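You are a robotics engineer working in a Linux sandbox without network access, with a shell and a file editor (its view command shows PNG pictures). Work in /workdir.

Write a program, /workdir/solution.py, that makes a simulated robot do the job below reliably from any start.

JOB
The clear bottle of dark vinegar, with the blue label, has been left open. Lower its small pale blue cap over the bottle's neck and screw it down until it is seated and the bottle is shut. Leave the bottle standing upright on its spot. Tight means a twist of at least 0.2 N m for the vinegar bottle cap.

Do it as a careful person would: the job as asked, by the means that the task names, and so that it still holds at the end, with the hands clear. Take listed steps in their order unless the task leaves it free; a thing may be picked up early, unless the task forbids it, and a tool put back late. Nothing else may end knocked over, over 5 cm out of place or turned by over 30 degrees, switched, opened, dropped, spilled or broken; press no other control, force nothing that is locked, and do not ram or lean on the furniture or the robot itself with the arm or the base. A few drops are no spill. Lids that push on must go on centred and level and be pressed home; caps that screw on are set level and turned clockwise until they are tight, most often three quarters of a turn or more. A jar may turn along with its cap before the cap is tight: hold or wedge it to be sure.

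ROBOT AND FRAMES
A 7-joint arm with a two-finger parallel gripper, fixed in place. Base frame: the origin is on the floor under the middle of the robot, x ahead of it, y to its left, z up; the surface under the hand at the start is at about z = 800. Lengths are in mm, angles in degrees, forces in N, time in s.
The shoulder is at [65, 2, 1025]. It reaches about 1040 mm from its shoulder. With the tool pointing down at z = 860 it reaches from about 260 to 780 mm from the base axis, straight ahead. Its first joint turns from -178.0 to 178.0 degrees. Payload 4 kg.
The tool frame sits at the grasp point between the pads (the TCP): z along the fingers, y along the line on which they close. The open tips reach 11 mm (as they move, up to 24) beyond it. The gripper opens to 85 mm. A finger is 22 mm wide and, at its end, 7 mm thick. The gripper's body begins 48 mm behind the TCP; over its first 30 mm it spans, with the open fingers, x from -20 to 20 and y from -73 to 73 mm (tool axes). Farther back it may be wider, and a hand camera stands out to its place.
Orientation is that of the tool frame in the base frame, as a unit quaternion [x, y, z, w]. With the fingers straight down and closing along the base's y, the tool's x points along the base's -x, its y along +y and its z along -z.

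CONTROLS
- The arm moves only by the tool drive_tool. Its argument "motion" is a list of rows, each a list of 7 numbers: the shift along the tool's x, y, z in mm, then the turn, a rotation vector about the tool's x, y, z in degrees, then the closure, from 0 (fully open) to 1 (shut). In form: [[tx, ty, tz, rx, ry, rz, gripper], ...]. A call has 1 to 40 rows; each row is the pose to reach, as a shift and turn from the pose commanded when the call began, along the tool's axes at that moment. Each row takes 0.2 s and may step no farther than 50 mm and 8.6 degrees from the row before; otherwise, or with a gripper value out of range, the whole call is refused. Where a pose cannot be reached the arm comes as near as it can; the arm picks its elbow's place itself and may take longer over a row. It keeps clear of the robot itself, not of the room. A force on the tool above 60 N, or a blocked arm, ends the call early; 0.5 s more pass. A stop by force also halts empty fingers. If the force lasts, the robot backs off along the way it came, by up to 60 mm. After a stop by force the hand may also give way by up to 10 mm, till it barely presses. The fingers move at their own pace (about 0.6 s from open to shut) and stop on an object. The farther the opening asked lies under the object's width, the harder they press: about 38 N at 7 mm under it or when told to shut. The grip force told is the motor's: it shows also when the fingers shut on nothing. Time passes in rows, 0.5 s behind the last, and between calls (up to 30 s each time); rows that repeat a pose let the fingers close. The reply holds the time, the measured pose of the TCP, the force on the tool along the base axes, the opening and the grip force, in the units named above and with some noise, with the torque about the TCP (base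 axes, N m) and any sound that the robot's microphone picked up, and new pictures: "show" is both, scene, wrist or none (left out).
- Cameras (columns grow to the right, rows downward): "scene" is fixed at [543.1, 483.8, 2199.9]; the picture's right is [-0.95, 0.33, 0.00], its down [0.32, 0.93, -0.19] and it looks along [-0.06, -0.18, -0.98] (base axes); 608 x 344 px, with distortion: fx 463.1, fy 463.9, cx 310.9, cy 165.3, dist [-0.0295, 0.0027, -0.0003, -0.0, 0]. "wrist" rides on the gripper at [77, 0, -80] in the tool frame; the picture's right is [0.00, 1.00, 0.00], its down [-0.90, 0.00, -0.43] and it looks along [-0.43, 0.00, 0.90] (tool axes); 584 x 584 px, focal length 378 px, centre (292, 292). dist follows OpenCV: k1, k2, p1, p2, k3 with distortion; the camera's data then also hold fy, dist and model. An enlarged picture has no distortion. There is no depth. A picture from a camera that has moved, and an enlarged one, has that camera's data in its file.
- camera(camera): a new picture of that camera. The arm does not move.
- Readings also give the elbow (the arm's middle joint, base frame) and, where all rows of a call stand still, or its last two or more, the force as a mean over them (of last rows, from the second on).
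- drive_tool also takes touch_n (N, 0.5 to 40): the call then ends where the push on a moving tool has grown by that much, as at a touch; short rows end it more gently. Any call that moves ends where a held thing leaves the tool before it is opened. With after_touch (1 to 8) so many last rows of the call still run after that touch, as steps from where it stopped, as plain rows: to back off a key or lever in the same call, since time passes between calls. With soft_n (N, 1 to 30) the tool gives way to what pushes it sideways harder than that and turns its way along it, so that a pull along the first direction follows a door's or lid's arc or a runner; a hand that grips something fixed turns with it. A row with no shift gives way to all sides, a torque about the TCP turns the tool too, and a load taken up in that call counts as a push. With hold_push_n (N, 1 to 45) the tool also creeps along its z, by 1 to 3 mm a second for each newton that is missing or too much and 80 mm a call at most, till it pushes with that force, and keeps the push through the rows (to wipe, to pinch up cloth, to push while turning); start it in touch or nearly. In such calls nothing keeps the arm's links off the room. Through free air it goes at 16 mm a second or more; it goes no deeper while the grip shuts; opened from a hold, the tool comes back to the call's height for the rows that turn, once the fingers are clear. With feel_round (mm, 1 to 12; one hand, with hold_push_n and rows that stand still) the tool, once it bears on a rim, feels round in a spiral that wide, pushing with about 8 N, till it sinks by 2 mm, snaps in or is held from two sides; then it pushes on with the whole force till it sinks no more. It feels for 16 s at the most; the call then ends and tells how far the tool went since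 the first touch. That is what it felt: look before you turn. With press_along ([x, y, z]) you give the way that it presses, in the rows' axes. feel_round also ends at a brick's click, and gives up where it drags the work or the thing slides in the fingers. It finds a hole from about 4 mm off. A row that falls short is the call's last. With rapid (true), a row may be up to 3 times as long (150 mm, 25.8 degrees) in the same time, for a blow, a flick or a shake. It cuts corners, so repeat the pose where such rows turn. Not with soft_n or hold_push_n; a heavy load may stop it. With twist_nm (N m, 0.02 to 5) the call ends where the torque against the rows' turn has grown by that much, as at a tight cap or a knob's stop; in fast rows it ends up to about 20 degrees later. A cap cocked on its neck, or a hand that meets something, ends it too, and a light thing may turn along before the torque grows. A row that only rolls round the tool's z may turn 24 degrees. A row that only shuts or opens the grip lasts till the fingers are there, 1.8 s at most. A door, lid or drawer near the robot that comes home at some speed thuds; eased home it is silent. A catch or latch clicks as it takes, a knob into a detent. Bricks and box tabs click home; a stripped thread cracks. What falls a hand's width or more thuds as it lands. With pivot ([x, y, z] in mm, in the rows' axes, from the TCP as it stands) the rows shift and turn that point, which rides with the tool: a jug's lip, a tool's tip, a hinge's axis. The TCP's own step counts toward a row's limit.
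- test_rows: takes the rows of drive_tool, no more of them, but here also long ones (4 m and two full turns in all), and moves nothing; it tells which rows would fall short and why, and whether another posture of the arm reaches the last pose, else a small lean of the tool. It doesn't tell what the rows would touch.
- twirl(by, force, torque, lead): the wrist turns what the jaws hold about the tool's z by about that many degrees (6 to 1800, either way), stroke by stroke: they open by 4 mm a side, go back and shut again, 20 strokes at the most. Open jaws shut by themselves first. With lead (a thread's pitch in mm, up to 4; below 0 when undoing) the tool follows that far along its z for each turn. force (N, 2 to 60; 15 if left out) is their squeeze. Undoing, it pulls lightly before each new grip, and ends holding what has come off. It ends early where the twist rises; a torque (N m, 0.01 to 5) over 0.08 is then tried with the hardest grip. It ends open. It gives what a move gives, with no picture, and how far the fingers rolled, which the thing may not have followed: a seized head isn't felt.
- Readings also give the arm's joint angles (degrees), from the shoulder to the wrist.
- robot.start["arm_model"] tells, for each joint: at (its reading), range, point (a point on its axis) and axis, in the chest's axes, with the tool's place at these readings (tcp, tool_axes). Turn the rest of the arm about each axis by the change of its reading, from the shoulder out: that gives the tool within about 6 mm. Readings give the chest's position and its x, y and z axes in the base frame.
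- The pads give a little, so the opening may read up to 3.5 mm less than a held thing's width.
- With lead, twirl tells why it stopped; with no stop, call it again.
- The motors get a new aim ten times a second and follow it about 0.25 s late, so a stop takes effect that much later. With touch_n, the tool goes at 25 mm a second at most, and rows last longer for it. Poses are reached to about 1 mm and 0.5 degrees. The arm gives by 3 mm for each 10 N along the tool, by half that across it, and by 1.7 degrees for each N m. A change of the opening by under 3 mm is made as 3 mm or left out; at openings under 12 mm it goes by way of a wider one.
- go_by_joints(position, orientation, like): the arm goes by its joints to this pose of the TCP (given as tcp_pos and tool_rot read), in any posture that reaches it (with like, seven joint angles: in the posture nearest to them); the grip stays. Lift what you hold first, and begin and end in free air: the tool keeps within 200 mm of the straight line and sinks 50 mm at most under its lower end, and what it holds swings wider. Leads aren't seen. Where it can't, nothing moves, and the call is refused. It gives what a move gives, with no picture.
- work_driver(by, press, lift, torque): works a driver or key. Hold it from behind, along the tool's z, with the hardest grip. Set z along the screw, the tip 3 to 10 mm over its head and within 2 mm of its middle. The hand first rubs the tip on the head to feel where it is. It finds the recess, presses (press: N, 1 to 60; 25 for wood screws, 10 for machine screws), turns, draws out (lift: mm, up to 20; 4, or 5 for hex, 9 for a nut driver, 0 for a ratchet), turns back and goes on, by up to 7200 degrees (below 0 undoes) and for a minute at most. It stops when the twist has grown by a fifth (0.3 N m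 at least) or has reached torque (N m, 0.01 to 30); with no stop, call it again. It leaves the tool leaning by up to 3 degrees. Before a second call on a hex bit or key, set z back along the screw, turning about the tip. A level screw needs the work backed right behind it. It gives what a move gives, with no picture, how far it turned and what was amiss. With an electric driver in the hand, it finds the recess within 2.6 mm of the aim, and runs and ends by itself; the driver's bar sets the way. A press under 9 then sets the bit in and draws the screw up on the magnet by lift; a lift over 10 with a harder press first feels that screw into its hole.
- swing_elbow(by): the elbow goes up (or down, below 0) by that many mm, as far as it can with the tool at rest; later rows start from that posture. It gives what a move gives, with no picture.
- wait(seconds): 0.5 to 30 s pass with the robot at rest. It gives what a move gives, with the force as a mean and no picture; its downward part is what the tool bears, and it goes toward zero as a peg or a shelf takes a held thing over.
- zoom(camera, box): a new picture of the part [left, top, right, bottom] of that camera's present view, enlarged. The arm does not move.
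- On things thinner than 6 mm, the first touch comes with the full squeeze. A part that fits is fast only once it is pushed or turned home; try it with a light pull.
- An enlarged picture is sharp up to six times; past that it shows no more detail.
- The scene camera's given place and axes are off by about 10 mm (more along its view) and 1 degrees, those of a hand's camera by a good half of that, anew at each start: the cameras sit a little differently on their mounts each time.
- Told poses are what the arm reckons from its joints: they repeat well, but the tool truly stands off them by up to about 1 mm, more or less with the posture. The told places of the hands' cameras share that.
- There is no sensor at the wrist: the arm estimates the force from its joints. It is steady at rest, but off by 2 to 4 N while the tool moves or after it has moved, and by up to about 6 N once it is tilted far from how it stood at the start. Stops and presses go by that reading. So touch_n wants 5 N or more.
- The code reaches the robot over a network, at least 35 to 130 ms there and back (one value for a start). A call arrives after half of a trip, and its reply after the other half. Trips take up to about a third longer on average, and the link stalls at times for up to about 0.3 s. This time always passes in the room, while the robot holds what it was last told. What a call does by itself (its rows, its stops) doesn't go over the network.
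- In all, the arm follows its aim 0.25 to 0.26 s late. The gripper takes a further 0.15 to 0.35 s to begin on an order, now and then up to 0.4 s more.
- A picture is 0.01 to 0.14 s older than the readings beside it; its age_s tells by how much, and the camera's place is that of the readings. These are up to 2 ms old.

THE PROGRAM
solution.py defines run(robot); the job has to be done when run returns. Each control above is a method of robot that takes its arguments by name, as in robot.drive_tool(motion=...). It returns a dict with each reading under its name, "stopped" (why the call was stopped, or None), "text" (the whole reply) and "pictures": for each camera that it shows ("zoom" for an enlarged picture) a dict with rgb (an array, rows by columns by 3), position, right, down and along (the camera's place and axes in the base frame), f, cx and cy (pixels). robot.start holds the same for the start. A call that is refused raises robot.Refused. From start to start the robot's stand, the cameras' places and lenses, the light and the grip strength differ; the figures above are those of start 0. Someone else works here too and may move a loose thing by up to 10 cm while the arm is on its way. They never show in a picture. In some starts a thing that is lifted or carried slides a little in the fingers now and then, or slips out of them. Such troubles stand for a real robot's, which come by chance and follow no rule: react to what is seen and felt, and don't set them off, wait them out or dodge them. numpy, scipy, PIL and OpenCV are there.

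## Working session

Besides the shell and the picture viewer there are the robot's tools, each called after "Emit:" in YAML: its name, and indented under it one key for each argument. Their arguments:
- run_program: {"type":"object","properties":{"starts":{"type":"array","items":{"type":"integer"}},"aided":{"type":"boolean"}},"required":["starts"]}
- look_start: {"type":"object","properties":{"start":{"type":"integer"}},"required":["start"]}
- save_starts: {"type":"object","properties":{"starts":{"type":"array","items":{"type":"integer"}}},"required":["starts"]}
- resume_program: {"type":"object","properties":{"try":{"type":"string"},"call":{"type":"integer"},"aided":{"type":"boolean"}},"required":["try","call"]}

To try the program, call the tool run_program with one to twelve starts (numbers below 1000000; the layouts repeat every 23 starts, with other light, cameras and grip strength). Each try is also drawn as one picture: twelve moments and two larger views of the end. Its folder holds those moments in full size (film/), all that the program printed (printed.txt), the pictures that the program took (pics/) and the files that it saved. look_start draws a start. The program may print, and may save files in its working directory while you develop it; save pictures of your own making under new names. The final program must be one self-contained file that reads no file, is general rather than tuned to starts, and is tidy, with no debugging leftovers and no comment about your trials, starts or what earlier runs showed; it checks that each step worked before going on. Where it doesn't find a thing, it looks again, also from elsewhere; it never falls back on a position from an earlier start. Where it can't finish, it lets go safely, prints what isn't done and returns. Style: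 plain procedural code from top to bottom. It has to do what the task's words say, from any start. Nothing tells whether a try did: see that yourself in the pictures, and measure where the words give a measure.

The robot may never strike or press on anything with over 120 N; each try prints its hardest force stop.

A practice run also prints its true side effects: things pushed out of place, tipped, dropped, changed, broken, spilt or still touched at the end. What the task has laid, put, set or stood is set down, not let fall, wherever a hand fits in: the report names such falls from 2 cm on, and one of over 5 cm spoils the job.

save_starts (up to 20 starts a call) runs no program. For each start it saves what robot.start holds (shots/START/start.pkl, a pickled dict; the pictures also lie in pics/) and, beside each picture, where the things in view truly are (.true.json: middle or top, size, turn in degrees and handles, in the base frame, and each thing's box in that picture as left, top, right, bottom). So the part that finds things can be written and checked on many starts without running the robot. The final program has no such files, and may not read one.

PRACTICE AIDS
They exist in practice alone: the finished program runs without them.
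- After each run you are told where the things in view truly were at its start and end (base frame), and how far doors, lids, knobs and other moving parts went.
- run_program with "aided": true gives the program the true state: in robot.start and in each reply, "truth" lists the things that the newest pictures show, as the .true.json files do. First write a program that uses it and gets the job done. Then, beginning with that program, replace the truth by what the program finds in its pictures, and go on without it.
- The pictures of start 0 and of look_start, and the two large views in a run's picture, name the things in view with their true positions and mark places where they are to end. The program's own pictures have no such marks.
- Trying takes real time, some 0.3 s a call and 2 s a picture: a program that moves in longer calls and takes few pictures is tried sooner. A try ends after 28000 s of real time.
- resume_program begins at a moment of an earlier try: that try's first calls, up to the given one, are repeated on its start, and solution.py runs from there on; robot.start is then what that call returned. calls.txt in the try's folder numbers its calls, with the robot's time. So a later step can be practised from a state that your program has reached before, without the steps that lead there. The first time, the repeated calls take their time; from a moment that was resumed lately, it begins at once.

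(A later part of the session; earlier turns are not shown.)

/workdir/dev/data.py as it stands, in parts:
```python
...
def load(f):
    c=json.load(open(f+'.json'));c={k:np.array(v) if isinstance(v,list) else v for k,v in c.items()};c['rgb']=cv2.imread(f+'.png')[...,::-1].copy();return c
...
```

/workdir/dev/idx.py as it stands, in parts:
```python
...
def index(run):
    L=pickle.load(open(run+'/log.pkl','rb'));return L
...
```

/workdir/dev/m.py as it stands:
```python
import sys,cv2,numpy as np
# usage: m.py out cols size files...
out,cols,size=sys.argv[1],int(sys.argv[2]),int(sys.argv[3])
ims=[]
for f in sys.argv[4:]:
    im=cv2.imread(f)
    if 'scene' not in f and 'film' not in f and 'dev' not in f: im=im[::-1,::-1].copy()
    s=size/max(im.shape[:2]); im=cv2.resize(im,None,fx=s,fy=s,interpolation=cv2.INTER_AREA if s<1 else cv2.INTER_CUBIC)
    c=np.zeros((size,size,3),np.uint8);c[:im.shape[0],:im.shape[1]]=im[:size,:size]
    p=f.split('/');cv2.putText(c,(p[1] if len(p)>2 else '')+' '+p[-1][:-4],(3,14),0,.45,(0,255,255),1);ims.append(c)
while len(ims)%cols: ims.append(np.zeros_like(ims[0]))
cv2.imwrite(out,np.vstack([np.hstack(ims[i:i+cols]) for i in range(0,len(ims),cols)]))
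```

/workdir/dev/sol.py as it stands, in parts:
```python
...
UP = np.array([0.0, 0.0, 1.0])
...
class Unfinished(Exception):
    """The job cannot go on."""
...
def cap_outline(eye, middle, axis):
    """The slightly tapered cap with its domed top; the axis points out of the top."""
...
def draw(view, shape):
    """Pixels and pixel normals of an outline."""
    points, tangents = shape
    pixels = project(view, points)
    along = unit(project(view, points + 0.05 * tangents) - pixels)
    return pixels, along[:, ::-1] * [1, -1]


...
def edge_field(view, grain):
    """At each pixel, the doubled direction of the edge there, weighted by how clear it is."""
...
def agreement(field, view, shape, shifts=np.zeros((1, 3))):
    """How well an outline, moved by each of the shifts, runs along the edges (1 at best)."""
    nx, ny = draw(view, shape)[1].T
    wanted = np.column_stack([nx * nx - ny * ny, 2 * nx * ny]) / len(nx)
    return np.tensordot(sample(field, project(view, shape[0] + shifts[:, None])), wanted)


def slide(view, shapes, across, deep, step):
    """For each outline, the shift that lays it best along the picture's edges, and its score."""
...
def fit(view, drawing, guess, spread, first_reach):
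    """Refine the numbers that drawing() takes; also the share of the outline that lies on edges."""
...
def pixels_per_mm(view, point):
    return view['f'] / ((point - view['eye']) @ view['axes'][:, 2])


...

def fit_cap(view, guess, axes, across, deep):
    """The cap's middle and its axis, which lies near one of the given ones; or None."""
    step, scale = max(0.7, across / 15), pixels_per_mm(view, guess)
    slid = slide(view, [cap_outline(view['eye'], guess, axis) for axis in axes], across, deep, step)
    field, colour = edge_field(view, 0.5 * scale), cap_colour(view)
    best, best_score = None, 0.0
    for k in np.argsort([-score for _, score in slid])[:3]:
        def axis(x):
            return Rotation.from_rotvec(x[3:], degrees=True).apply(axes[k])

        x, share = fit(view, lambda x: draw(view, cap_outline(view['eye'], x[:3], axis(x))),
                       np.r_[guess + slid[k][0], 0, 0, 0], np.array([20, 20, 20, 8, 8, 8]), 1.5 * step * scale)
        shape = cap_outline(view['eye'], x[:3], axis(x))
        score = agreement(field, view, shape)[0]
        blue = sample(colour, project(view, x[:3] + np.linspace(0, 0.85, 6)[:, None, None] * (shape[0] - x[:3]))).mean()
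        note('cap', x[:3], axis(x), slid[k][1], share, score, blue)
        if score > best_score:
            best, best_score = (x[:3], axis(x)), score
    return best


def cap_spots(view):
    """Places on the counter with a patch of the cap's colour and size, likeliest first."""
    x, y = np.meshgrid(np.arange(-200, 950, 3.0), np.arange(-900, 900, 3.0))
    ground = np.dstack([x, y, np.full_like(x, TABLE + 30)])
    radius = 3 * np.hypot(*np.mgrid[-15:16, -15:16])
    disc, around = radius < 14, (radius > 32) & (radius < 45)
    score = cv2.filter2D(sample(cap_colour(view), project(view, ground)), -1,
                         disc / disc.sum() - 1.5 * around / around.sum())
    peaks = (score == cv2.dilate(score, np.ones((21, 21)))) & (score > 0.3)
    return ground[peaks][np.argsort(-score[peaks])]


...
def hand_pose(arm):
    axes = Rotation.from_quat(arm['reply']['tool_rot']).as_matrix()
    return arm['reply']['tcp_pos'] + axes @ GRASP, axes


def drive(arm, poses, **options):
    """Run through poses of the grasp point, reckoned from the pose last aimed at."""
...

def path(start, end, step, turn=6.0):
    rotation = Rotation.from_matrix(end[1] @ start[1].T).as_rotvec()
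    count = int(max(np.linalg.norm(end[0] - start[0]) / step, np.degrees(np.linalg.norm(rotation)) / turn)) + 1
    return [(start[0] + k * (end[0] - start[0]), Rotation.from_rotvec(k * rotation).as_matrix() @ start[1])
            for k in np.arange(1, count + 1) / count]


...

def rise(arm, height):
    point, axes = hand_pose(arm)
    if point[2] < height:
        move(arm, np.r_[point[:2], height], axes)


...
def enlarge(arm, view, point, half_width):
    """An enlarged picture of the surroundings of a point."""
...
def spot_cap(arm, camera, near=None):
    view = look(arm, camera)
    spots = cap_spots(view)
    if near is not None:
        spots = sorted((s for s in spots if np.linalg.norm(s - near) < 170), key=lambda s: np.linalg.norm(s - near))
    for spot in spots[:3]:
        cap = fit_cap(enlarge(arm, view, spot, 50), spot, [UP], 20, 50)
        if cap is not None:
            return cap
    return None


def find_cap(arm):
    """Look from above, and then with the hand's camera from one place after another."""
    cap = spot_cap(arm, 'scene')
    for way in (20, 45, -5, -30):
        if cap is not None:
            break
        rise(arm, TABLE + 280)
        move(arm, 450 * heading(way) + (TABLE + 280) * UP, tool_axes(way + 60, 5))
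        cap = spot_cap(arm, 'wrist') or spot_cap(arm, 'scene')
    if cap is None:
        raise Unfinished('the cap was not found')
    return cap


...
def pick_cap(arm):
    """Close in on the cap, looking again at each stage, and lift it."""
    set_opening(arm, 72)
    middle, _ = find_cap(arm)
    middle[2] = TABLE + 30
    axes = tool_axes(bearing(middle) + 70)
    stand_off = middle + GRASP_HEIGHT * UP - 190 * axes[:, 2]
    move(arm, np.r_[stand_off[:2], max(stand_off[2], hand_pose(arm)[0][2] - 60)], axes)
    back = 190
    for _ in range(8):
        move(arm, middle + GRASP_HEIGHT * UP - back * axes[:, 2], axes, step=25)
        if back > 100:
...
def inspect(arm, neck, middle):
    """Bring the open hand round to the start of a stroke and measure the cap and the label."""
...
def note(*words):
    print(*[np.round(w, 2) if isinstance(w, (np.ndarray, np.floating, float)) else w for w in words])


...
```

```bash
cd /workdir/dev; python3 - <<'E'
s=open('sol.py').read()
a=s.index('def fit_cap(');b=s.index('def cap_spots(')
s=s[:a]+'''def fit_cap(view, guess, axes, across, deep, least=0.38):
    """The cap's middle, its axis, which lies near one of the given ones, and its score; or None."""
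    step, scale = max(0.7, across / 15), pixels_per_mm(view, guess)
    slid = slide(view, [cap_outline(view['eye'], guess, axis) for axis in axes], across, deep, step)
    field = edge_field(view, 0.5 * scale)
    caps = []
    for k in np.argsort([-score for _, score in slid])[:3]:
        def shape(x):
            return cap_outline(view['eye'], x[:3], Rotation.from_rotvec(x[3:], degrees=True).apply(axes[k]))

        x, _ = fit(view, lambda x: draw(view, shape(x)), np.r_[guess + slid[k][0], 0, 0, 0],
                   np.array([20, 20, 20, 8, 8, 8]), 1.5 * step * scale)
        caps.append((x[:3], Rotation.from_rotvec(x[3:], degrees=True).apply(axes[k]),
                     agreement(field, view, shape(x))[0]))
    cap = max(caps, key=lambda cap: cap[2])
    note('cap', *cap)
    return cap if cap[2] > least else None


'''+s[b:]
a=s.index('def path(');b=s.index('def rise(')
s=s[:a]+'''def between(start, end, share):
    rotation = Rotation.from_matrix(end[1] @ start[1].T).as_rotvec()
    return start[0] + share * (end[0] - start[0]), Rotation.from_rotvec(share * rotation).as_matrix() @ start[1]


def path(start, end, step):
    turn = np.degrees(Rotation.from_matrix(end[1] @ start[1].T).magnitude())
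    count = int(max(np.linalg.norm(end[0] - start[0]) / step, turn / 6)) + 1
    return [between(start, end, k / count) for k in range(1, count + 1)]


def move(arm, point, axes, step=35.0, within=6.0, **options):
    """A straight move through free air, repeated till the hand is near enough."""
    miss = np.inf
    for _ in range(6):
        arm['aim'] = hand_pose(arm)
        # The arm overshoots on very small corrections, so these are only made in part.
        poses = path(arm['aim'], between(arm['aim'], (point, axes), 0.65 if miss < 2 else 1), step)[:38]
        stopped = drive(arm, poses + poses[-1:] * 2, **options)
        miss = np.linalg.norm(hand_pose(arm)[0] - point)
        if stopped and 'left the tool' not in stopped and miss > 6:
            raise Unfinished(f'the arm was stopped on its way ({stopped})')
        if miss < within:
            return
    if miss > 6:
        raise Unfinished('the arm does not reach its goal')


'''+s[b:]
a=s.index("    for spot in spots[:3]:\n        cap = fit_cap");b=s.index('def find_cap(')
s=s[:a]+'''    caps = [fit_cap(enlarge(arm, view, spot, 50), spot, [UP], 20, 50, least=0.5) for spot in spots[:3]]
    return max(filter(None, caps), key=lambda cap: cap[2], default=None)


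'''+s[b:]
s=s.replace("middle, _ = find_cap(arm)","middle = find_cap(arm)[0]")
open('sol.py','w').write(s)
E
cat > exp.py <<'E'

def run_down(arm, neck):
    middle, band = inspect(arm, neck, neck - 6 * UP)
    note('placed', middle - neck)
    raise Unfinished('dev')
def let_go2(arm): pass
_lg=let_go
def let_go(arm):
    if not _NOTES or ' placed ' not in _NOTES[-1]: _lg(arm)
E
cd ..; cat dev/sol.py dev/exp.py dev/wrap.py > solution.py
cat > dev/sum2.py <<'E'
import sys,re,glob,pickle
for d in sorted(sum([glob.glob('/workdir/runs/'+a+'*') for a in sys.argv[1:]],[])):
    N=open(d+'/notes.txt').read().split('\n');L=pickle.load(open(d+'/log.pkl','rb'))
    g=lambda k:[l for l in N if re.match(r'\d+ '+k,l)]
    c=lambda l:(re.findall(r' c\[(.*?)\]',l) or [''])[0]
    pk=g('picked');dp=g('depth');k0=int(pk[0].split()[0]) if pk else 999
    print(d[14:],'n',len(L),'pick',[(l.split()[0],l.split()[4],c(l)[:11]) for l in pk],'tilt',[c(l).split()[-1:] for l in g('cap') if int(l.split()[0])>k0][:8],'depth',[l.split()[2] for l in dp],'end',[l.split(']',1)[1] for l in g('placed')])
E
```

```text
(no output)
```

Emit:
run_program:
  starts: [45,50,41,52,53,54,55,56,57,58,59,60]
  aided: true

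```text
start 45: the program ran to its end; ended at 63 s after 33 calls; force stops 0; side effects: none; picture: runs/024_start45/film.png
truly, at the start (base frame, mm): vinegar bottle middle [593.0, 584.0, 899.0], turned -31.0 degrees; glass wok lid middle [225.0, 338.0, 839.0], turned -45.0 degrees; pink dish rag middle [185.0, 767.0, 1063.0], its own corners [[173.0, 812.0, 990.0], [166.0, 756.0, 990.0], [184.0, 716.0, 1003.0], [204.0, 794.0, 989.0]], 21% lying open
truly, at the end (base frame, mm): vinegar bottle middle [593.0, 585.0, 899.0], turned -31.0 degrees; vinegar bottle cap middle [593.0, 585.0, 993.0], turned -59.0 degrees; salt jar lid middle [524.0, 624.0, 896.0], turned to -0.0 degrees (shut 0.0, open 85.0); oil jug lid middle [461.0, 682.0, 962.0], turned to -0.0 degrees (shut 0.0, open 85.0); glass salt jar middle [512.0, 624.0, 845.0], turned -179.0 degrees; large soup bowl middle [624.0, 449.0, 855.0], turned 105.0 degrees; glass oil jug middle [451.0, 678.0, 877.0], turned -160.0 degrees; white china plate middle [626.0, 451.0, 823.0], turned -41.0 degrees; steel plate middle [630.0, 454.0, 812.0], turned -45.0 degrees; small rice bowl middle [478.0, 409.0, 828.0], turned -65.0 degrees; sugar jar lid middle [396.0, 757.0, 896.0], turned to -0.0 degrees (shut 0.0, open 85.0); glass sugar jar middle [385.0, 755.0, 845.0], turned -167.0 degrees; dish soap pump middle [337.0, 807.0, 1042.0], slid to -0.0 (shut 0.0, open 16.0); leek middle [513.0, 281.0, 829.0], turned -45.0 degrees; bamboo chopstick middle [935.0, 435.0, 928.0], turned 115.0 degrees; bamboo chopstick middle [958.0, 438.0, 928.0], turned 80.0 degrees
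truly, parts that move: salt jar lid turns from 0 (shut) to 85 (open) degrees: -0 at the start, -0 to -0 on the way, -0 at the end; oil jug lid turns from 0 (shut) to 85 (open) degrees: -0 at the start, -0 to -0 on the way, -0 at the end; sugar jar lid turns from 0 (shut) to 85 (open) degrees: -0 at the start, -0 to -0 on the way, -0 at the end; dish soap pump slides from 0 (shut) to 16 (open) mm: -0 at the start, -0 to -0 on the way, -0 at the end
Not done: the cap is not screwed down, because dev.

start 50: the program ran to its end; ended at 63 s after 34 calls; force stops 0; side effects: none; picture: runs/024_start50/film.png
truly, at the start (base frame, mm): vinegar bottle middle [558.0, 619.0, 899.0], turned -31.0 degrees; vinegar bottle cap middle [382.0, 212.0, 831.0], turned -45.0 degrees; leek middle [477.0, 316.0, 829.0], turned -45.0 degrees; bamboo chopping board middle [359.0, 282.0, 809.0], turned -45.0 degrees; scrap of leek skin middle [259.0, 151.0, 801.0], turned -40.0 degrees; small rice bowl middle [443.0, 445.0, 828.0], turned -65.0 degrees; piece of raw pork middle [444.0, 448.0, 824.0]; glass wok lid middle [189.0, 374.0, 839.0], turned -45.0 degrees; large soup bowl middle [589.0, 484.0, 855.0], turned 105.0 degrees; white china plate middle [591.0, 486.0, 823.0], turned -41.0 degrees; white china plate middle [593.0, 488.0, 817.0], turned 55.0 degrees; steel plate middle [594.0, 489.0, 812.0], turned -45.0 degrees
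truly, at the end (base frame, mm): vinegar bottle middle [558.0, 621.0, 899.0], turned -31.0 degrees; vinegar bottle cap middle [558.0, 621.0, 993.0], turned -58.0 degrees; salt jar lid middle [489.0, 659.0, 896.0], turned to -0.0 degrees (shut 0.0, open 85.0); oil jug lid middle [426.0, 717.0, 962.0], turned to -0.0 degrees (shut 0.0, open 85.0); glass salt jar middle [477.0, 659.0, 845.0], turned -179.0 degrees; large soup bowl middle [589.0, 484.0, 855.0], turned 105.0 degrees; glass oil jug middle [416.0, 713.0, 877.0], turned -160.0 degrees; white china plate middle [591.0, 486.0, 823.0], turned -41.0 degrees; white china plate middle [593.0, 488.0, 817.0], turned 55.0 degrees; steel plate middle [594.0, 489.0, 812.0], turned -45.0 degrees; piece of raw pork middle [444.0, 448.0, 824.0]; small rice bowl middle [443.0, 445.0, 828.0], turned -65.0 degrees; sugar jar lid middle [361.0, 793.0, 896.0], turned to -0.0 degrees (shut 0.0, open 85.0); glass sugar jar middle [349.0, 790.0, 845.0], turned -167.0 degrees; dish soap pump middle [301.0, 842.0, 1042.0], slid to -0.0 (shut 0.0, open 16.0); leek middle [477.0, 316.0, 829.0], turned -45.0 degrees
truly, parts that move: salt jar lid turns from 0 (shut) to 85 (open) degrees: -0 at the start, -0 to -0 on the way, -0 at the end; oil jug lid turns from 0 (shut) to 85 (open) degrees: -0 at the start, -0 to -0 on the way, -0 at the end; sugar jar lid turns from 0 (shut) to 85 (open) degrees: -0 at the start, -0 to -0 on the way, -0 at the end; dish soap pump slides from 0 (shut) to 16 (open) mm: -0 at the start, -0 to -0 on the way, -0 at the end
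Not done: the cap is not screwed down, because dev.

start 41: the program ran to its end; ended at 62 s after 32 calls; force stops 0; side effects: none; picture: runs/024_start41/film.png
truly, at the start (base frame, mm): vinegar bottle middle [557.0, 619.0, 899.0], turned -31.0 degrees; vinegar bottle cap middle [382.0, 212.0, 831.0], turned -45.0 degrees; bamboo chopping board middle [359.0, 282.0, 809.0], turned -45.0 degrees; glass wok lid middle [189.0, 374.0, 839.0], turned -45.0 degrees; leek middle [477.0, 316.0, 829.0], turned -45.0 degrees; scrap of leek skin middle [259.0, 151.0, 801.0], turned -40.0 degrees; small rice bowl middle [442.0, 445.0, 828.0], turned -65.0 degrees; piece of raw pork middle [444.0, 448.0, 824.0]
truly, at the end (base frame, mm): vinegar bottle middle [557.0, 621.0, 899.0], turned -31.0 degrees; vinegar bottle cap middle [557.0, 621.0, 993.0], turned -58.0 degrees; salt jar lid middle [488.0, 660.0, 896.0], turned to -0.0 degrees (shut 0.0, open 85.0); oil jug lid middle [426.0, 717.0, 962.0], turned to -0.0 degrees (shut 0.0, open 85.0); glass salt jar middle [477.0, 659.0, 845.0], turned -179.0 degrees; large soup bowl middle [589.0, 485.0, 855.0], turned 105.0 degrees; glass oil jug middle [415.0, 714.0, 877.0], turned -160.0 degrees; white china plate middle [590.0, 487.0, 823.0], turned -41.0 degrees; white china plate middle [593.0, 488.0, 817.0], turned 55.0 degrees; steel plate middle [594.0, 489.0, 812.0], turned -45.0 degrees; piece of raw pork middle [444.0, 448.0, 824.0]; small rice bowl middle [442.0, 445.0, 828.0], turned -65.0 degrees; sugar jar lid middle [360.0, 793.0, 896.0], turned to -0.0 degrees (shut 0.0, open 85.0); glass sugar jar middle [349.0, 790.0, 845.0], turned -167.0 degrees; dish soap pump middle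 [301.0, 842.0, 1042.0], slid to -0.0 (shut 0.0, open 16.0); leek middle [477.0, 316.0, 829.0], turned -45.0 degrees
truly, parts that move: salt jar lid turns from 0 (shut) to 85 (open) degrees: -0 at the start, -0 to -0 on the way, -0 at the end; oil jug lid turns from 0 (shut) to 85 (open) degrees: -0 at the start, -0 to -0 on the way, -0 at the end; sugar jar lid turns from 0 (shut) to 85 (open) degrees: -0 at the start, -0 to -0 on the way, -0 at the end; dish soap pump slides from 0 (shut) to 16 (open) mm: -0 at the start, -0 to -0 on the way, -0 at the end
Not done: the cap is not screwed down, because dev.

start 52: the program ran to its end; ended at 61 s after 33 calls; force stops 0; side effects: none; picture: runs/024_start52/film.png
truly, at the start (base frame, mm): vinegar bottle middle [628.0, 549.0, 899.0], turned -31.0 degrees; glass wok lid middle [260.0, 303.0, 839.0], turned -45.0 degrees; bamboo chopping board middle [430.0, 212.0, 809.0], turned -45.0 degrees; vinegar bottle cap middle [452.0, 142.0, 831.0], turned -45.0 degrees
truly, at the end (base frame, mm): vinegar bottle middle [628.0, 550.0, 899.0], turned -31.0 degrees; vinegar bottle cap middle [628.0, 550.0, 993.0], turned -56.0 degrees; salt jar lid middle [559.0, 589.0, 896.0], turned to -0.0 degrees (shut 0.0, open 85.0); oil jug lid middle [496.0, 647.0, 962.0], turned to -0.0 degrees (shut 0.0, open 85.0); glass salt jar middle [547.0, 589.0, 845.0], turned -179.0 degrees; large soup bowl middle [659.0, 414.0, 855.0], turned 105.0 degrees; glass oil jug middle [486.0, 643.0, 877.0], turned -160.0 degrees; white china plate middle [661.0, 416.0, 823.0], turned -41.0 degrees; steel plate middle [665.0, 419.0, 812.0], turned -45.0 degrees; piece of raw pork middle [515.0, 377.0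, 824.0]; small rice bowl middle [513.0, 374.0, 828.0], turned -65.0 degrees; sugar jar lid middle [431.0, 722.0, 896.0], turned to -0.0 degrees (shut 0.0, open 85.0); glass sugar jar middle [420.0, 720.0, 845.0], turned -167.0 degrees; dish soap pump middle [372.0, 772.0, 1042.0], slid to -0.0 (shut 0.0, open 16.0); leek middle [548.0, 246.0, 829.0], turned -45.0 degrees; dip dish middle [841.0, 255.0, 815.0], turned -45.0 degrees
truly, parts that move: oil jug lid turns from 0 (shut) to 85 (open) degrees: -0 at the start, -0 to -0 on the way, -0 at the end; salt jar lid turns from 0 (shut) to 85 (open) degrees: -0 at the start, -0 to -0 on the way, -0 at the end; sugar jar lid turns from 0 (shut) to 85 (open) degrees: -0 at the start, -0 to -0 on the way, -0 at the end; dish soap pump slides from 0 (shut) to 16 (open) mm: -0 at the start, -0 to -0 on the way, -0 at the end
Not done: the cap is not screwed down, because dev.

start 53: the program ran to its end; ended at 43 s after 22 calls; force stops 0; side effects: none; picture: runs/024_start53/film.png
truly, at the start (base frame, mm): vinegar bottle middle [557.0, 619.0, 899.0], turned -31.0 degrees; vinegar bottle cap middle [382.0, 212.0, 831.0], turned -45.0 degrees; leek middle [477.0, 316.0, 829.0], turned -45.0 degrees; bamboo chopping board middle [359.0, 282.0, 809.0], turned -45.0 degrees; scrap of leek skin middle [259.0, 151.0, 801.0], turned -40.0 degrees; small rice bowl middle [442.0, 445.0, 828.0], turned -65.0 degrees; piece of raw pork middle [444.0, 448.0, 824.0]; glass wok lid middle [189.0, 374.0, 839.0], turned -45.0 degrees; large soup bowl middle [589.0, 485.0, 855.0], turned 105.0 degrees; white china plate middle [590.0, 487.0, 823.0], turned -41.0 degrees; white china plate middle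 [593.0, 488.0, 817.0], turned 55.0 degrees; steel plate middle [594.0, 489.0, 812.0], turned -45.0 degrees
truly, at the end (base frame, mm): vinegar bottle middle [557.0, 619.0, 899.0], turned -31.0 degrees; glass wok lid middle [189.0, 374.0, 839.0], turned -45.0 degrees; pink dish rag middle [149.0, 802.0, 1063.0], its own corners [[137.0, 847.0, 990.0], [130.0, 791.0, 990.0], [149.0, 751.0, 1003.0], [169.0, 830.0, 989.0]], 21% lying open; bamboo chopping board middle [359.0, 282.0, 809.0], turned -45.0 degrees; small rice bowl middle [442.0, 445.0, 828.0], turned -65.0 degrees; piece of raw pork middle [444.0, 448.0, 824.0]; oil jug lid middle [426.0, 717.0, 962.0], turned to -0.0 degrees (shut 0.0, open 85.0); vinegar bottle cap middle [382.0, 212.0, 831.0], turned -45.0 degrees; dish soap pump middle [301.0, 842.0, 1042.0], slid to -0.0 (shut 0.0, open 16.0); salt jar lid middle [488.0, 659.0, 896.0], turned to -0.0 degrees (shut 0.0, open 85.0); leek middle [477.0, 316.0, 829.0], turned -45.0 degrees
truly, parts that move: oil jug lid turns from 0 (shut) to 85 (open) degrees: -0 at the start, -0 to -0 on the way, -0 at the end; salt jar lid turns from 0 (shut) to 85 (open) degrees: -0 at the start, -0 to -0 on the way, -0 at the end; dish soap pump slides from 0 (shut) to 16 (open) mm: -0 at the start, -0 to -0 on the way, -0 at the end
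The hand could not be cleared: -0.0011764705882353343 is not a number from 0 to 1.
Not done: the cap is not on the bottle, because the open bottle was not found.

start 54: the program ran to its end; ended at 65 s after 35 calls; force stops 0; side effects: none; picture: runs/024_start54/film.png
truly, at the start (base frame, mm): vinegar bottle middle [593.0, 584.0, 899.0], turned -31.0 degrees; glass wok lid middle [224.0, 338.0, 839.0], turned -45.0 degrees; pink dish rag middle [185.0, 767.0, 1063.0], its own corners [[172.0, 812.0, 990.0], [166.0, 756.0, 990.0], [184.0, 716.0, 1003.0], [204.0, 794.0, 989.0]], 21% lying open; bamboo chopping board middle [394.0, 247.0, 809.0], turned -45.0 degrees
truly, at the end (base frame, mm): vinegar bottle middle [593.0, 585.0, 899.0], turned -31.0 degrees; vinegar bottle cap middle [593.0, 585.0, 993.0], turned -61.0 degrees; salt jar lid middle [524.0, 624.0, 896.0], turned to -0.0 degrees (shut 0.0, open 85.0); oil jug lid middle [461.0, 682.0, 962.0], turned to -0.0 degrees (shut 0.0, open 85.0); glass salt jar middle [512.0, 624.0, 845.0], turned -179.0 degrees; large soup bowl middle [624.0, 449.0, 855.0], turned 105.0 degrees; glass oil jug middle [451.0, 678.0, 877.0], turned -160.0 degrees; white china plate middle [626.0, 451.0, 823.0], turned -41.0 degrees; white china plate middle [628.0, 452.0, 817.0], turned 55.0 degrees; steel plate middle [629.0, 454.0, 812.0], turned -45.0 degrees; piece of raw pork middle [480.0, 413.0, 824.0]; small rice bowl middle [478.0, 410.0, 828.0], turned -65.0 degrees; sugar jar lid middle [396.0, 757.0, 896.0], turned to -0.0 degrees (shut 0.0, open 85.0); glass sugar jar middle [384.0, 755.0, 845.0], turned -167.0 degrees; dish soap pump middle [336.0, 807.0, 1042.0], slid to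 -0.0 (shut 0.0, open 16.0); leek middle [512.0, 281.0, 829.0], turned -45.0 degrees
truly, parts that move: kitchen scale tare button slides from 0 (shut) to 2 (open) mm: -0 at the start, -0 to -0 on the way, -0 at the end; salt jar lid turns from 0 (shut) to 85 (open) degrees: -0 at the start, -0 to -0 on the way, -0 at the end; oil jug lid turns from 0 (shut) to 85 (open) degrees: -0 at the start, -0 to -0 on the way, -0 at the end; sugar jar lid turns from 0 (shut) to 85 (open) degrees: -0 at the start, -0 to -0 on the way, -0 at the end; dish soap pump slides from 0 (shut) to 16 (open) mm: -0 at the start, -0 to -0 on the way, -0 at the end
Not done: the cap is not screwed down, because dev.

start 55: the program ran to its end; ended at 65 s after 35 calls; force stops 0; side effects: none; picture: runs/024_start55/film.png
truly, at the start (base frame, mm): vinegar bottle middle [628.0, 549.0, 899.0], turned -31.0 degrees; glass wok lid middle [260.0, 303.0, 839.0], turned -45.0 degrees; vinegar bottle cap middle [452.0, 142.0, 831.0], turned -45.0 degrees; bamboo chopping board middle [430.0, 212.0, 809.0], turned -45.0 degrees
truly, at the end (base frame, mm): vinegar bottle middle [627.0, 548.0, 899.0], turned -31.0 degrees; vinegar bottle cap middle [627.0, 548.0, 993.0], turned -57.0 degrees; salt jar lid middle [559.0, 589.0, 896.0], turned to -0.0 degrees (shut 0.0, open 85.0); oil jug lid middle [496.0, 647.0, 962.0], turned to -0.0 degrees (shut 0.0, open 85.0); glass salt jar middle [547.0, 589.0, 845.0], turned -179.0 degrees; large soup bowl middle [659.0, 414.0, 855.0], turned 105.0 degrees; glass oil jug middle [486.0, 643.0, 877.0], turned -160.0 degrees; white china plate middle [661.0, 416.0, 823.0], turned -41.0 degrees; white china plate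 middle [663.0, 417.0, 817.0], turned 55.0 degrees; steel plate middle [665.0, 419.0, 812.0], turned -45.0 degrees; piece of raw pork middle [515.0, 377.0, 824.0]; small rice bowl middle [513.0, 374.0, 828.0], turned -65.0 degrees; sugar jar lid middle [431.0, 722.0, 896.0], turned to -0.0 degrees (shut 0.0, open 85.0); glass sugar jar middle [420.0, 720.0, 845.0], turned -167.0 degrees; dish soap pump middle [372.0, 772.0, 1042.0], slid to -0.0 (shut 0.0, open 16.0); leek middle [548.0, 246.0, 829.0], turned -45.0 degrees
truly, parts that move: oil jug lid turns from 0 (shut) to 85 (open) degrees: -0 at the start, -0 to -0 on the way, -0 at the end; salt jar lid turns from 0 (shut) to 85 (open) degrees: -0 at the start, -0 to -0 on the way, -0 at the end; sugar jar lid turns from 0 (shut) to 85 (open) degrees: -0 at the start, -0 to -0 on the way, -0 at the end; dish soap pump slides from 0 (shut) to 16 (open) mm: -0 at the start, -0 to -0 on the way, -0 at the end
Not done: the cap is not screwed down, because dev.

start 56: the program ran to its end; ended at 190 s after 113 calls; force stops 0; side effects: vinegar/cap tipped; picture: runs/024_start56/film.png
truly, at the start (base frame, mm): vinegar bottle middle [557.0, 619.0, 899.0], turned -31.0 degrees; vinegar bottle cap middle [382.0, 212.0, 831.0], turned -45.0 degrees; scrap of leek skin middle [259.0, 151.0, 801.0], turned -40.0 degrees; bamboo chopping board middle [359.0, 282.0, 809.0], turned -45.0 degrees; leek middle [477.0, 316.0, 829.0], turned -45.0 degrees
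truly, at the end (base frame, mm): vinegar bottle middle [557.0, 619.0, 899.0], turned -31.0 degrees; vinegar bottle cap middle [368.0, 289.0, 831.0], turned 77.0 degrees; bamboo chopping board middle [359.0, 282.0, 809.0], turned -45.0 degrees; leek middle [477.0, 316.0, 829.0], turned -45.0 degrees; small rice bowl middle [442.0, 445.0, 828.0], turned -65.0 degrees; piece of raw pork middle [444.0, 448.0, 824.0]; glass wok lid middle [189.0, 374.0, 839.0], turned -45.0 degrees; large soup bowl middle [589.0, 485.0, 855.0], turned 105.0 degrees; white china plate middle [590.0, 487.0, 823.0], turned -41.0 degrees; white china plate middle [593.0, 488.0, 817.0], turned 55.0 degrees; steel plate middle [594.0, 489.0, 812.0], turned -45.0 degrees; salt jar lid middle [488.0, 660.0, 896.0], turned to -0.0 degrees (shut 0.0, open 85.0); oil jug lid middle [426.0, 717.0, 962.0], turned to -0.0 degrees (shut 0.0, open 85.0)
truly, parts that move: kitchen scale tare button slides from 0 (shut) to 2 (open) mm: -0 at the start, -0 to -0 on the way, -0 at the end; salt jar lid turns from 0 (shut) to 85 (open) degrees: -0 at the start, -0 to -0 on the way, -0 at the end; oil jug lid turns from 0 (shut) to 85 (open) degrees: -0 at the start, -0 to -0 on the way, -0 at the end; sugar jar lid turns from 0 (shut) to 85 (open) degrees: -0 at the start, -0 to -0 on the way, -0 at the end; dish soap pump slides from 0 (shut) to 16 (open) mm: -0 at the start, -0 to -0 on the way, -0 at the end
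Fetching the cap anew: the cap slipped out of the fingers.
Not done: the cap is not on the bottle, because the cap does not go over the neck.

start 57: the program ran to its end; ended at 85 s after 47 calls; force stops 0; side effects: none; picture: runs/024_start57/film.png
truly, at the start (base frame, mm): vinegar bottle middle [593.0, 584.0, 899.0], turned -31.0 degrees; glass wok lid middle [224.0, 338.0, 839.0], turned -45.0 degrees
truly, at the end (base frame, mm): vinegar bottle middle [601.0, 580.0, 899.0], turned -32.0 degrees; vinegar bottle cap middle [601.0, 580.0, 993.0], turned -60.0 degrees; salt jar lid middle [524.0, 624.0, 896.0], turned to -0.0 degrees (shut 0.0, open 85.0); oil jug lid middle [461.0, 682.0, 962.0], turned to -0.0 degrees (shut 0.0, open 85.0); glass salt jar middle [512.0, 624.0, 845.0], turned -179.0 degrees; large soup bowl middle [624.0, 449.0, 855.0], turned 105.0 degrees; glass oil jug middle [451.0, 678.0, 877.0], turned -160.0 degrees; white china plate middle [626.0, 451.0, 823.0], turned -41.0 degrees; steel plate middle [629.0, 454.0, 812.0], turned -45.0 degrees; piece of raw pork middle [480.0, 413.0, 824.0]; small rice bowl middle [478.0, 410.0, 828.0], turned -65.0 degrees; sugar jar lid middle [396.0, 757.0, 896.0], turned to -0.0 degrees (shut 0.0, open 85.0); glass sugar jar middle [384.0, 755.0, 845.0], turned -167.0 degrees; leek middle [512.0, 281.0, 829.0], turned -45.0 degrees; dip dish middle [806.0, 290.0, 815.0], turned -45.0 degrees; utensil crock middle [951.0, 400.0, 865.0], turned -45.0 degrees
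truly, parts that move: salt jar lid turns from 0 (shut) to 85 (open) degrees: -0 at the start, -0 to -0 on the way, -0 at the end; oil jug lid turns from 0 (shut) to 85 (open) degrees: -0 at the start, -0 to -0 on the way, -0 at the end; sugar jar lid turns from 0 (shut) to 85 (open) degrees: -0 at the start, -0 to -0 on the way, -0 at the end; dish soap pump slides from 0 (shut) to 16 (open) mm: -0 at the start, -0 to -0 on the way, -0 at the end
Not done: the cap is not screwed down, because dev.

start 58: the program ran to its end; ended at 94 s after 53 calls; force stops 0; side effects: none; picture: runs/024_start58/film.png
truly, at the start (base frame, mm): vinegar bottle middle [557.0, 619.0, 899.0], turned -31.0 degrees; glass wok lid middle [189.0, 374.0, 839.0], turned -45.0 degrees
truly, at the end (base frame, mm): vinegar bottle middle [558.0, 620.0, 899.0], turned -30.0 degrees; vinegar bottle cap middle [558.0, 620.0, 993.0], turned -58.0 degrees; salt jar lid middle [488.0, 660.0, 896.0], turned to -0.0 degrees (shut 0.0, open 85.0); oil jug lid middle [426.0, 717.0, 962.0], turned to -0.0 degrees (shut 0.0, open 85.0); glass salt jar middle [477.0, 659.0, 845.0], turned -179.0 degrees; large soup bowl middle [589.0, 485.0, 855.0], turned 105.0 degrees; glass oil jug middle [415.0, 714.0, 877.0], turned -160.0 degrees; white china plate middle [590.0, 487.0, 823.0], turned -41.0 degrees; white china plate middle [593.0, 488.0, 817.0], turned 55.0 degrees; steel plate middle [594.0, 489.0, 812.0], turned -45.0 degrees; small rice bowl middle [442.0, 445.0, 828.0], turned -65.0 degrees; sugar jar lid middle [360.0, 793.0, 896.0], turned to -0.0 degrees (shut 0.0, open 85.0); glass sugar jar middle [349.0, 790.0, 845.0], turned -167.0 degrees; dish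 soap pump middle [301.0, 842.0, 1042.0], slid to -0.0 (shut 0.0, open 16.0); leek middle [477.0, 316.0, 829.0], turned -45.0 degrees; bamboo chopstick middle [899.0, 471.0, 928.0], turned 115.0 degrees
truly, parts that move: oil jug lid turns from 0 (shut) to 85 (open) degrees: -0 at the start, -0 to -0 on the way, -0 at the end; salt jar lid turns from 0 (shut) to 85 (open) degrees: -0 at the start, -0 to -0 on the way, -0 at the end; sugar jar lid turns from 0 (shut) to 85 (open) degrees: -0 at the start, -0 to -0 on the way, -0 at the end; dish soap pump slides from 0 (shut) to 16 (open) mm: -0 at the start, -0 to -0 on the way, -0 at the end
Not done: the cap is not screwed down, because dev.

start 59: the program ran to its end; ended at 70 s after 38 calls; force stops 0; side effects: none; picture: runs/024_start59/film.png
truly, at the start (base frame, mm): vinegar bottle middle [593.0, 584.0, 899.0], turned -31.0 degrees; vinegar bottle cap middle [417.0, 177.0, 831.0], turned -45.0 degrees; bamboo chopping board middle [395.0, 247.0, 809.0], turned -45.0 degrees; leek middle [513.0, 281.0, 829.0], turned -45.0 degrees; scrap of leek skin middle [295.0, 116.0, 801.0], turned -40.0 degrees; glass wok lid middle [225.0, 338.0, 839.0], turned -45.0 degrees; small rice bowl middle [478.0, 409.0, 828.0], turned -65.0 degrees; piece of raw pork middle [480.0, 412.0, 824.0]; large soup bowl middle [624.0, 449.0, 855.0], turned 105.0 degrees; white china plate middle [626.0, 451.0, 823.0], turned -41.0 degrees; white china plate middle [628.0, 452.0, 817.0], turned 55.0 degrees; steel plate middle [630.0, 454.0, 812.0], turned -45.0 degrees
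truly, at the end (base frame, mm): vinegar bottle middle [592.0, 584.0, 899.0], turned -31.0 degrees; vinegar bottle cap middle [592.0, 584.0, 993.0], turned -59.0 degrees; salt jar lid middle [524.0, 624.0, 896.0], turned to -0.0 degrees (shut 0.0, open 85.0); oil jug lid middle [461.0, 682.0, 962.0], turned to -0.0 degrees (shut 0.0, open 85.0); glass salt jar middle [512.0, 624.0, 845.0], turned -179.0 degrees; large soup bowl middle [624.0, 449.0, 855.0], turned 105.0 degrees; glass oil jug middle [451.0, 678.0, 877.0], turned -160.0 degrees; white china plate middle [626.0, 451.0, 823.0], turned -41.0 degrees; white china plate middle [628.0, 452.0, 817.0], turned 55.0 degrees; steel plate middle [630.0, 454.0, 812.0], turned -45.0 degrees; piece of raw pork middle [480.0, 412.0, 824.0]; small rice bowl middle [478.0, 409.0, 828.0], turned -65.0 degrees; sugar jar lid middle [396.0, 757.0, 896.0], turned to -0.0 degrees (shut 0.0, open 85.0); glass sugar jar middle [385.0, 755.0, 845.0], turned -167.0 degrees; dish soap pump middle [337.0, 807.0, 1042.0], slid to -0.0 (shut 0.0, open 16.0); leek middle [513.0, 281.0, 829.0], turned -45.0 degrees
truly, parts that move: salt jar lid turns from 0 (shut) to 85 (open) degrees: -0 at the start, -0 to -0 on the way, -0 at the end; oil jug lid turns from 0 (shut) to 85 (open) degrees: -0 at the start, -0 to -0 on the way, -0 at the end; sugar jar lid turns from 0 (shut) to 85 (open) degrees: -0 at the start, -0 to -0 on the way, -0 at the end; dish soap pump slides from 0 (shut) to 16 (open) mm: -0 at the start, -0 to -0 on the way, -0 at the end
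Not done: the cap is not screwed down, because dev.

start 60: the program ran to its end; ended at 62 s after 35 calls; force stops 0; side effects: none; picture: runs/024_start60/film.png
truly, at the start (base frame, mm): vinegar bottle middle [558.0, 619.0, 899.0], turned -31.0 degrees; glass wok lid middle [189.0, 374.0, 839.0], turned -45.0 degrees; pink dish rag middle [150.0, 802.0, 1063.0], its own corners [[137.0, 847.0, 990.0], [131.0, 791.0, 990.0], [149.0, 751.0, 1003.0], [169.0, 830.0, 989.0]], 21% lying open; bamboo chopping board middle [359.0, 282.0, 809.0], turned -45.0 degrees; lettuce leaf middle [175.0, 575.0, 714.0], turned -177.0 degrees; vinegar bottle cap middle [382.0, 212.0, 831.0], turned -45.0 degrees; small rice bowl middle [443.0, 445.0, 828.0], turned -65.0 degrees; piece of raw pork middle [444.0, 448.0, 824.0]
truly, at the end (base frame, mm): vinegar bottle middle [557.0, 620.0, 899.0], turned -31.0 degrees; vinegar bottle cap middle [557.0, 620.0, 993.0], turned -61.0 degrees; salt jar lid middle [489.0, 659.0, 896.0], turned to -0.0 degrees (shut 0.0, open 85.0); oil jug lid middle [426.0, 717.0, 962.0], turned to -0.0 degrees (shut 0.0, open 85.0); glass salt jar middle [477.0, 659.0, 845.0], turned -179.0 degrees; large soup bowl middle [589.0, 484.0, 855.0], turned 105.0 degrees; glass oil jug middle [416.0, 713.0, 877.0], turned -160.0 degrees; white china plate middle [591.0, 486.0, 823.0], turned -41.0 degrees; steel plate middle [594.0, 489.0, 812.0], turned -45.0 degrees; piece of raw pork middle [444.0, 448.0, 824.0]; small rice bowl middle [443.0, 445.0, 828.0], turned -65.0 degrees; sugar jar lid middle [361.0, 793.0, 896.0], turned to -0.0 degrees (shut 0.0, open 85.0); glass sugar jar middle [349.0, 790.0, 845.0], turned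 -167.0 degrees; dish soap pump middle [301.0, 842.0, 1042.0], slid to -0.0 (shut 0.0, open 16.0); leek middle [477.0, 316.0, 829.0], turned -45.0 degrees; bamboo chopstick middle [899.0, 471.0, 928.0], turned 115.0 degrees
truly, parts that move: top drawer slides from 0 (shut) to 475 (open) mm: 0 at the start, 0 to 0 on the way, 0 at the end; salt jar lid turns from 0 (shut) to 85 (open) degrees: -0 at the start, -0 to -0 on the way, -0 at the end; oil jug lid turns from 0 (shut) to 85 (open) degrees: -0 at the start, -0 to -0 on the way, -0 at the end; sugar jar lid turns from 0 (shut) to 85 (open) degrees: -0 at the start, -0 to -0 on the way, -0 at the end; dish soap pump slides from 0 (shut) to 16 (open) mm: -0 at the start, -0 to -0 on the way, -0 at the end
Not done: the cap is not screwed down, because dev.
```

```bash
cd /workdir; python3 dev/sum2.py 024
```

```text
024_start41 n 32 pick [('18', '22.1', '383 213 832')] tilt [['t11'], ['t1'], ['t0']] depth ['18.1'] end [' c[557 621 993 y-58 t0] b[557 621 899 y-31 t0]']
024_start45 n 33 pick [('20', '21.7', '417 177 832')] tilt [['t1'], ['t1'], ['t0']] depth ['18.47'] end [' c[593 585 993 y-59 t0] b[593 585 899 y-31 t0]']
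024_start50 n 34 pick [('19', '24.9', '382 212 832')] tilt [['t7'], ['t0'], ['t0']] depth ['18.12'] end [' c[558 621 993 y-58 t0] b[558 621 899 y-31 t0]']
024_start52 n 33 pick [('19', '19.8', '453 142 832')] tilt [['t0'], ['t1'], ['t0']] depth ['19.15'] end [' c[628 550 993 y-56 t0] b[628 550 899 y-31 t0]']
024_start53 n 21 pick [] tilt [] depth [] end []
024_start54 n 35 pick [('18', '41.8', '417 177 832')] tilt [['t0'], ['t5'], ['t0']] depth ['18.17'] end [' c[593 585 993 y-61 t0] b[593 585 899 y-31 t0]']
024_start55 n 35 pick [('19', '44.2', '452 142 832')] tilt [['t0'], ['t3'], ['t0']] depth ['17.66'] end [' c[627 548 993 y-57 t0] b[627 548 899 y-31 t0]']
024_start56 n 113 pick [('19', '23.1', '382 212 832'), ('39', '24.0', '368 288 832')] tilt [['t180'], ['t180'], ['t180'], ['t180'], ['t180'], ['t180'], ['t177'], ['t179']] depth ['0.24', '1.25', '-0.8', '-0.92', '-1.71', '-0.84'] end []
024_start57 n 47 pick [('18', '20.6', '418 177 832')] tilt [['t0'], ['t1'], ['t1'], ['t1'], ['t0']] depth ['None', '18.37'] end [' c[601 580 993 y-60 t0] b[601 580 899 y-32 t0]']
024_start58 n 53 pick [('25', '38.0', '382 213 832')] tilt [['t0'], ['t3'], ['t0'], ['t2'], ['t0']] depth ['None', '19.06'] end [' c[558 620 993 y-58 t0] b[558 620 899 y-30 t0]']
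024_start59 n 38 pick [('20', '40.4', '417 177 832')] tilt [['t0'], ['t1'], ['t0']] depth ['18.94'] end [' c[592 584 993 y-59 t0] b[592 584 899 y-31 t0]']
024_start60 n 35 pick [('19', '32.6', '382 212 832')] tilt [['t0'], ['t1'], ['t0']] depth ['18.81'] end [' c[557 620 993 y-61 t0] b[557 620 899 y-31 t0]']
```

```bash
cd /workdir; cut -c1-100 runs/024_start53/notes.txt; sed -n '/picked/,$p' runs/024_start56/notes.txt | head -12 | cut -c1-220;  python3 - <<'E'
import pickle
def tr(r,n):
    for x in r.get('truth') or []:
        if x['name']==n:return x['centre'],x['tilt']
for s,a,b in ((56,18,25),(57,25,36),(58,32,40)):
    L=pickle.load(open(f'runs/024_start{s}/log.pkl','rb'));print(s)
    for i,(n,kw,r) in enumerate(L):
        if a<=i<b and 'tcp_pos' in r:print(i+1,r['clock'],len(kw['motion']),r['tcp_pos'],r['contact_force'],r['opening'],(r['stopped'] or '')[:40],tr(r,'vinegar bottle cap'),tr(r,'vinegar bottle'))
E
python3 dev/m.py dev/v.png 4 480 $(ls runs/024_start53/pics/*.png | sed -n 3,10p)
```

```text
3 mount [-0.83  5.1  -8.05  0.85 -0.23  0.33] 0.74 0.98 c[382 212 831 y-45 t0] b[557 619 899 y-31 t0
10 neck [ 154.76  888.58 1000.08] 0.18 0.13 c[382 212 831 y-45 t0] b[557 619 899 y-31 t0]
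20 neck [140.69 967.82 974.7 ] 0.19 0.15 c[382 212 831 y-45 t0] b[557 619 899 y-31 t0]
21 neck [-209.07  756.2   972.88] 0.13 0.07 c[382 212 831 y-45 t0] b[557 619 899 y-31 t0]
19 picked az 103.23 23.1 c[382 212 832 y-45 t0] b[557 619 899 y-31 t0]
21   ! drive_tool stopped in row 3: the held thing left the tool; the commanded pose is now the measured one  c[367 288 833 y74 t180] b[557 619 899 y-31 t0]
26 cap [369.26 293.71 831.36] [0.01 0.04 1.  ] 0.81 c[367 288 831 y74 t180] b[557 619 899 y-31 t0]
27 cap [557.46 609.87 850.52] [ 0.02 -0.    1.  ] 0.41 c[367 288 831 y74 t180] b[557 619 899 y-31 t0]
28 cap [658.22 738.62 798.54] [0.08 0.02 1.  ] 0.23 c[367 288 831 y74 t180] b[557 619 899 y-31 t0]
32 cap [367.42 287.19 831.75] [-0.01  0.02  1.  ] 0.73 c[367 288 831 y74 t180] b[557 619 899 y-31 t0]
35 cap [364.88 293.62 827.83] [0.03 0.01 1.  ] 0.67 c[367 288 831 y74 t180] b[557 619 899 y-31 t0]
37 cap [365.9  291.3  830.37] [0.01 0.01 1.  ] 0.74 c[367 288 831 y74 t180] b[557 619 899 y-31 t0]
39 picked az 113.05 24.0 c[368 288 832 y74 t180] b[557 619 899 y-31 t0]
44 neck [557.2  620.02 996.05] 0.73 0.98 c[519 503 1110 y34 t177] b[557 619 899 y-31 t0]
44 cap [ 519.84  507.52 1108.8 ] [ 0.03 -0.04  1.  ] 0.74 c[519 503 1110 y34 t177] b[557 619 899 y-31 t0]
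47 neck [557.13 619.84 997.02] 0.67 0.98 c[557 615 1030 y49 t179] b[557 619 899 y-31 t0]
56
19 40.0 1 [383.5, 204.3, 846.5] [0.4, -0.4, 2.1] 34.8  ([382.0, 212.0, 832.0], 0) ([557.0, 619.0, 899.0], 0)
20 41.9 6 [383.3, 203.9, 907.4] [1.8, -1.1, 0.9] 34.8  ([381.0, 212.0, 892.0], 0) ([557.0, 619.0, 899.0], 0)
21 43.1 7 [383.6, 204.7, 987.1] [4.7, 0.1, 0.7] 0.9 stopped in row 3: the held thing left th ([367.0, 288.0, 833.0], 180) ([557.0, 619.0, 899.0], 0)
22 44.5 1 [383.7, 204.7, 987.2] [4.6, 0.0, 1.0] 47.3  ([367.0, 288.0, 831.0], 180) ([557.0, 619.0, 899.0], 0)
23 46.2 5 [383.7, 204.7, 1088.9] [1.3, -1.0, 0.9] 46.7  ([367.0, 288.0, 831.0], 180) ([557.0, 619.0, 899.0], 0)
24 47.4 1 [383.6, 204.7, 1088.8] [1.2, -0.8, 1.1] 71.9  ([367.0, 288.0, 831.0], 180) ([557.0, 619.0, 899.0], 0)
57
27 52.9 4 [592.0, 575.6, 1031.3] [2.1, 2.7, 4.6] 34.8  ([593.0, 583.0, 1015.0], 1) ([593.0, 584.0, 899.0], 0)
28 54.1 3 [592.0, 575.6, 1031.2] [2.1, 2.6, 4.6] 34.8  ([593.0, 583.0, 1015.0], 1) ([593.0, 584.0, 899.0], 0)
29 55.3 3 [592.1, 575.5, 1030.4] [1.3, 2.5, 4.4] 34.8  ([593.0, 583.0, 1014.0], 1) ([593.0, 584.0, 899.0], 0)
30 56.5 3 [591.1, 575.9, 1031.0] [2.4, 1.9, 3.7] 34.8  ([592.0, 584.0, 1015.0], 1) ([593.0, 584.0, 899.0], 0)
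31 57.8 3 [591.1, 575.9, 1030.9] [2.4, 1.9, 3.7] 34.8  ([592.0, 584.0, 1015.0], 1) ([593.0, 584.0, 899.0], 0)
32 59.0 3 [592.0, 575.7, 1030.8] [2.1, 2.3, 3.8] 34.8  ([593.0, 584.0, 1015.0], 1) ([593.0, 584.0, 899.0], 0)
33 62.6 15 [591.6, 576.3, 1008.8] [1.2, 3.2, 9.0] 34.8  ([593.0, 584.0, 993.0], 0) ([593.0, 584.0, 899.0], 0)
34 64.4 6 [591.4, 575.2, 1040.9] [1.3, 2.3, 0.4] 34.8  ([592.0, 583.0, 1025.0], 1) ([599.0, 581.0, 899.0], 0)
35 65.6 3 [591.4, 575.3, 1047.6] [0.5, 2.4, 1.4] 34.8  ([592.0, 583.0, 1032.0], 1) ([599.0, 581.0, 899.0], 0)
58
34 62.1 4 [557.4, 612.6, 1030.8] [-1.9, -0.2, -2.5] 34.7  ([558.0, 619.0, 1015.0], 1) ([557.0, 619.0, 899.0], 0)
35 63.3 3 [557.4, 612.6, 1031.0] [-1.9, -0.1, -2.6] 34.7  ([558.0, 619.0, 1015.0], 1) ([557.0, 619.0, 899.0], 0)
36 64.5 3 [557.9, 611.6, 1030.0] [-1.8, 0.2, -2.6] 34.7  ([558.0, 618.0, 1014.0], 1) ([557.0, 619.0, 899.0], 0)
37 65.7 3 [557.7, 612.2, 1029.9] [-1.9, 0.4, -0.8] 34.7  ([558.0, 619.0, 1014.0], 1) ([557.0, 619.0, 899.0], 0)
38 69.3 15 [556.9, 612.2, 1005.2] [-3.0, 0.1, 3.3] 34.7  ([557.0, 619.0, 993.0], 0) ([557.0, 619.0, 899.0], 0)
39 71.4 7 [557.7, 611.3, 1043.6] [-2.3, 0.5, -3.3] 34.7  ([558.0, 618.0, 1031.0], 0) ([557.0, 618.0, 899.0], 0)
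```

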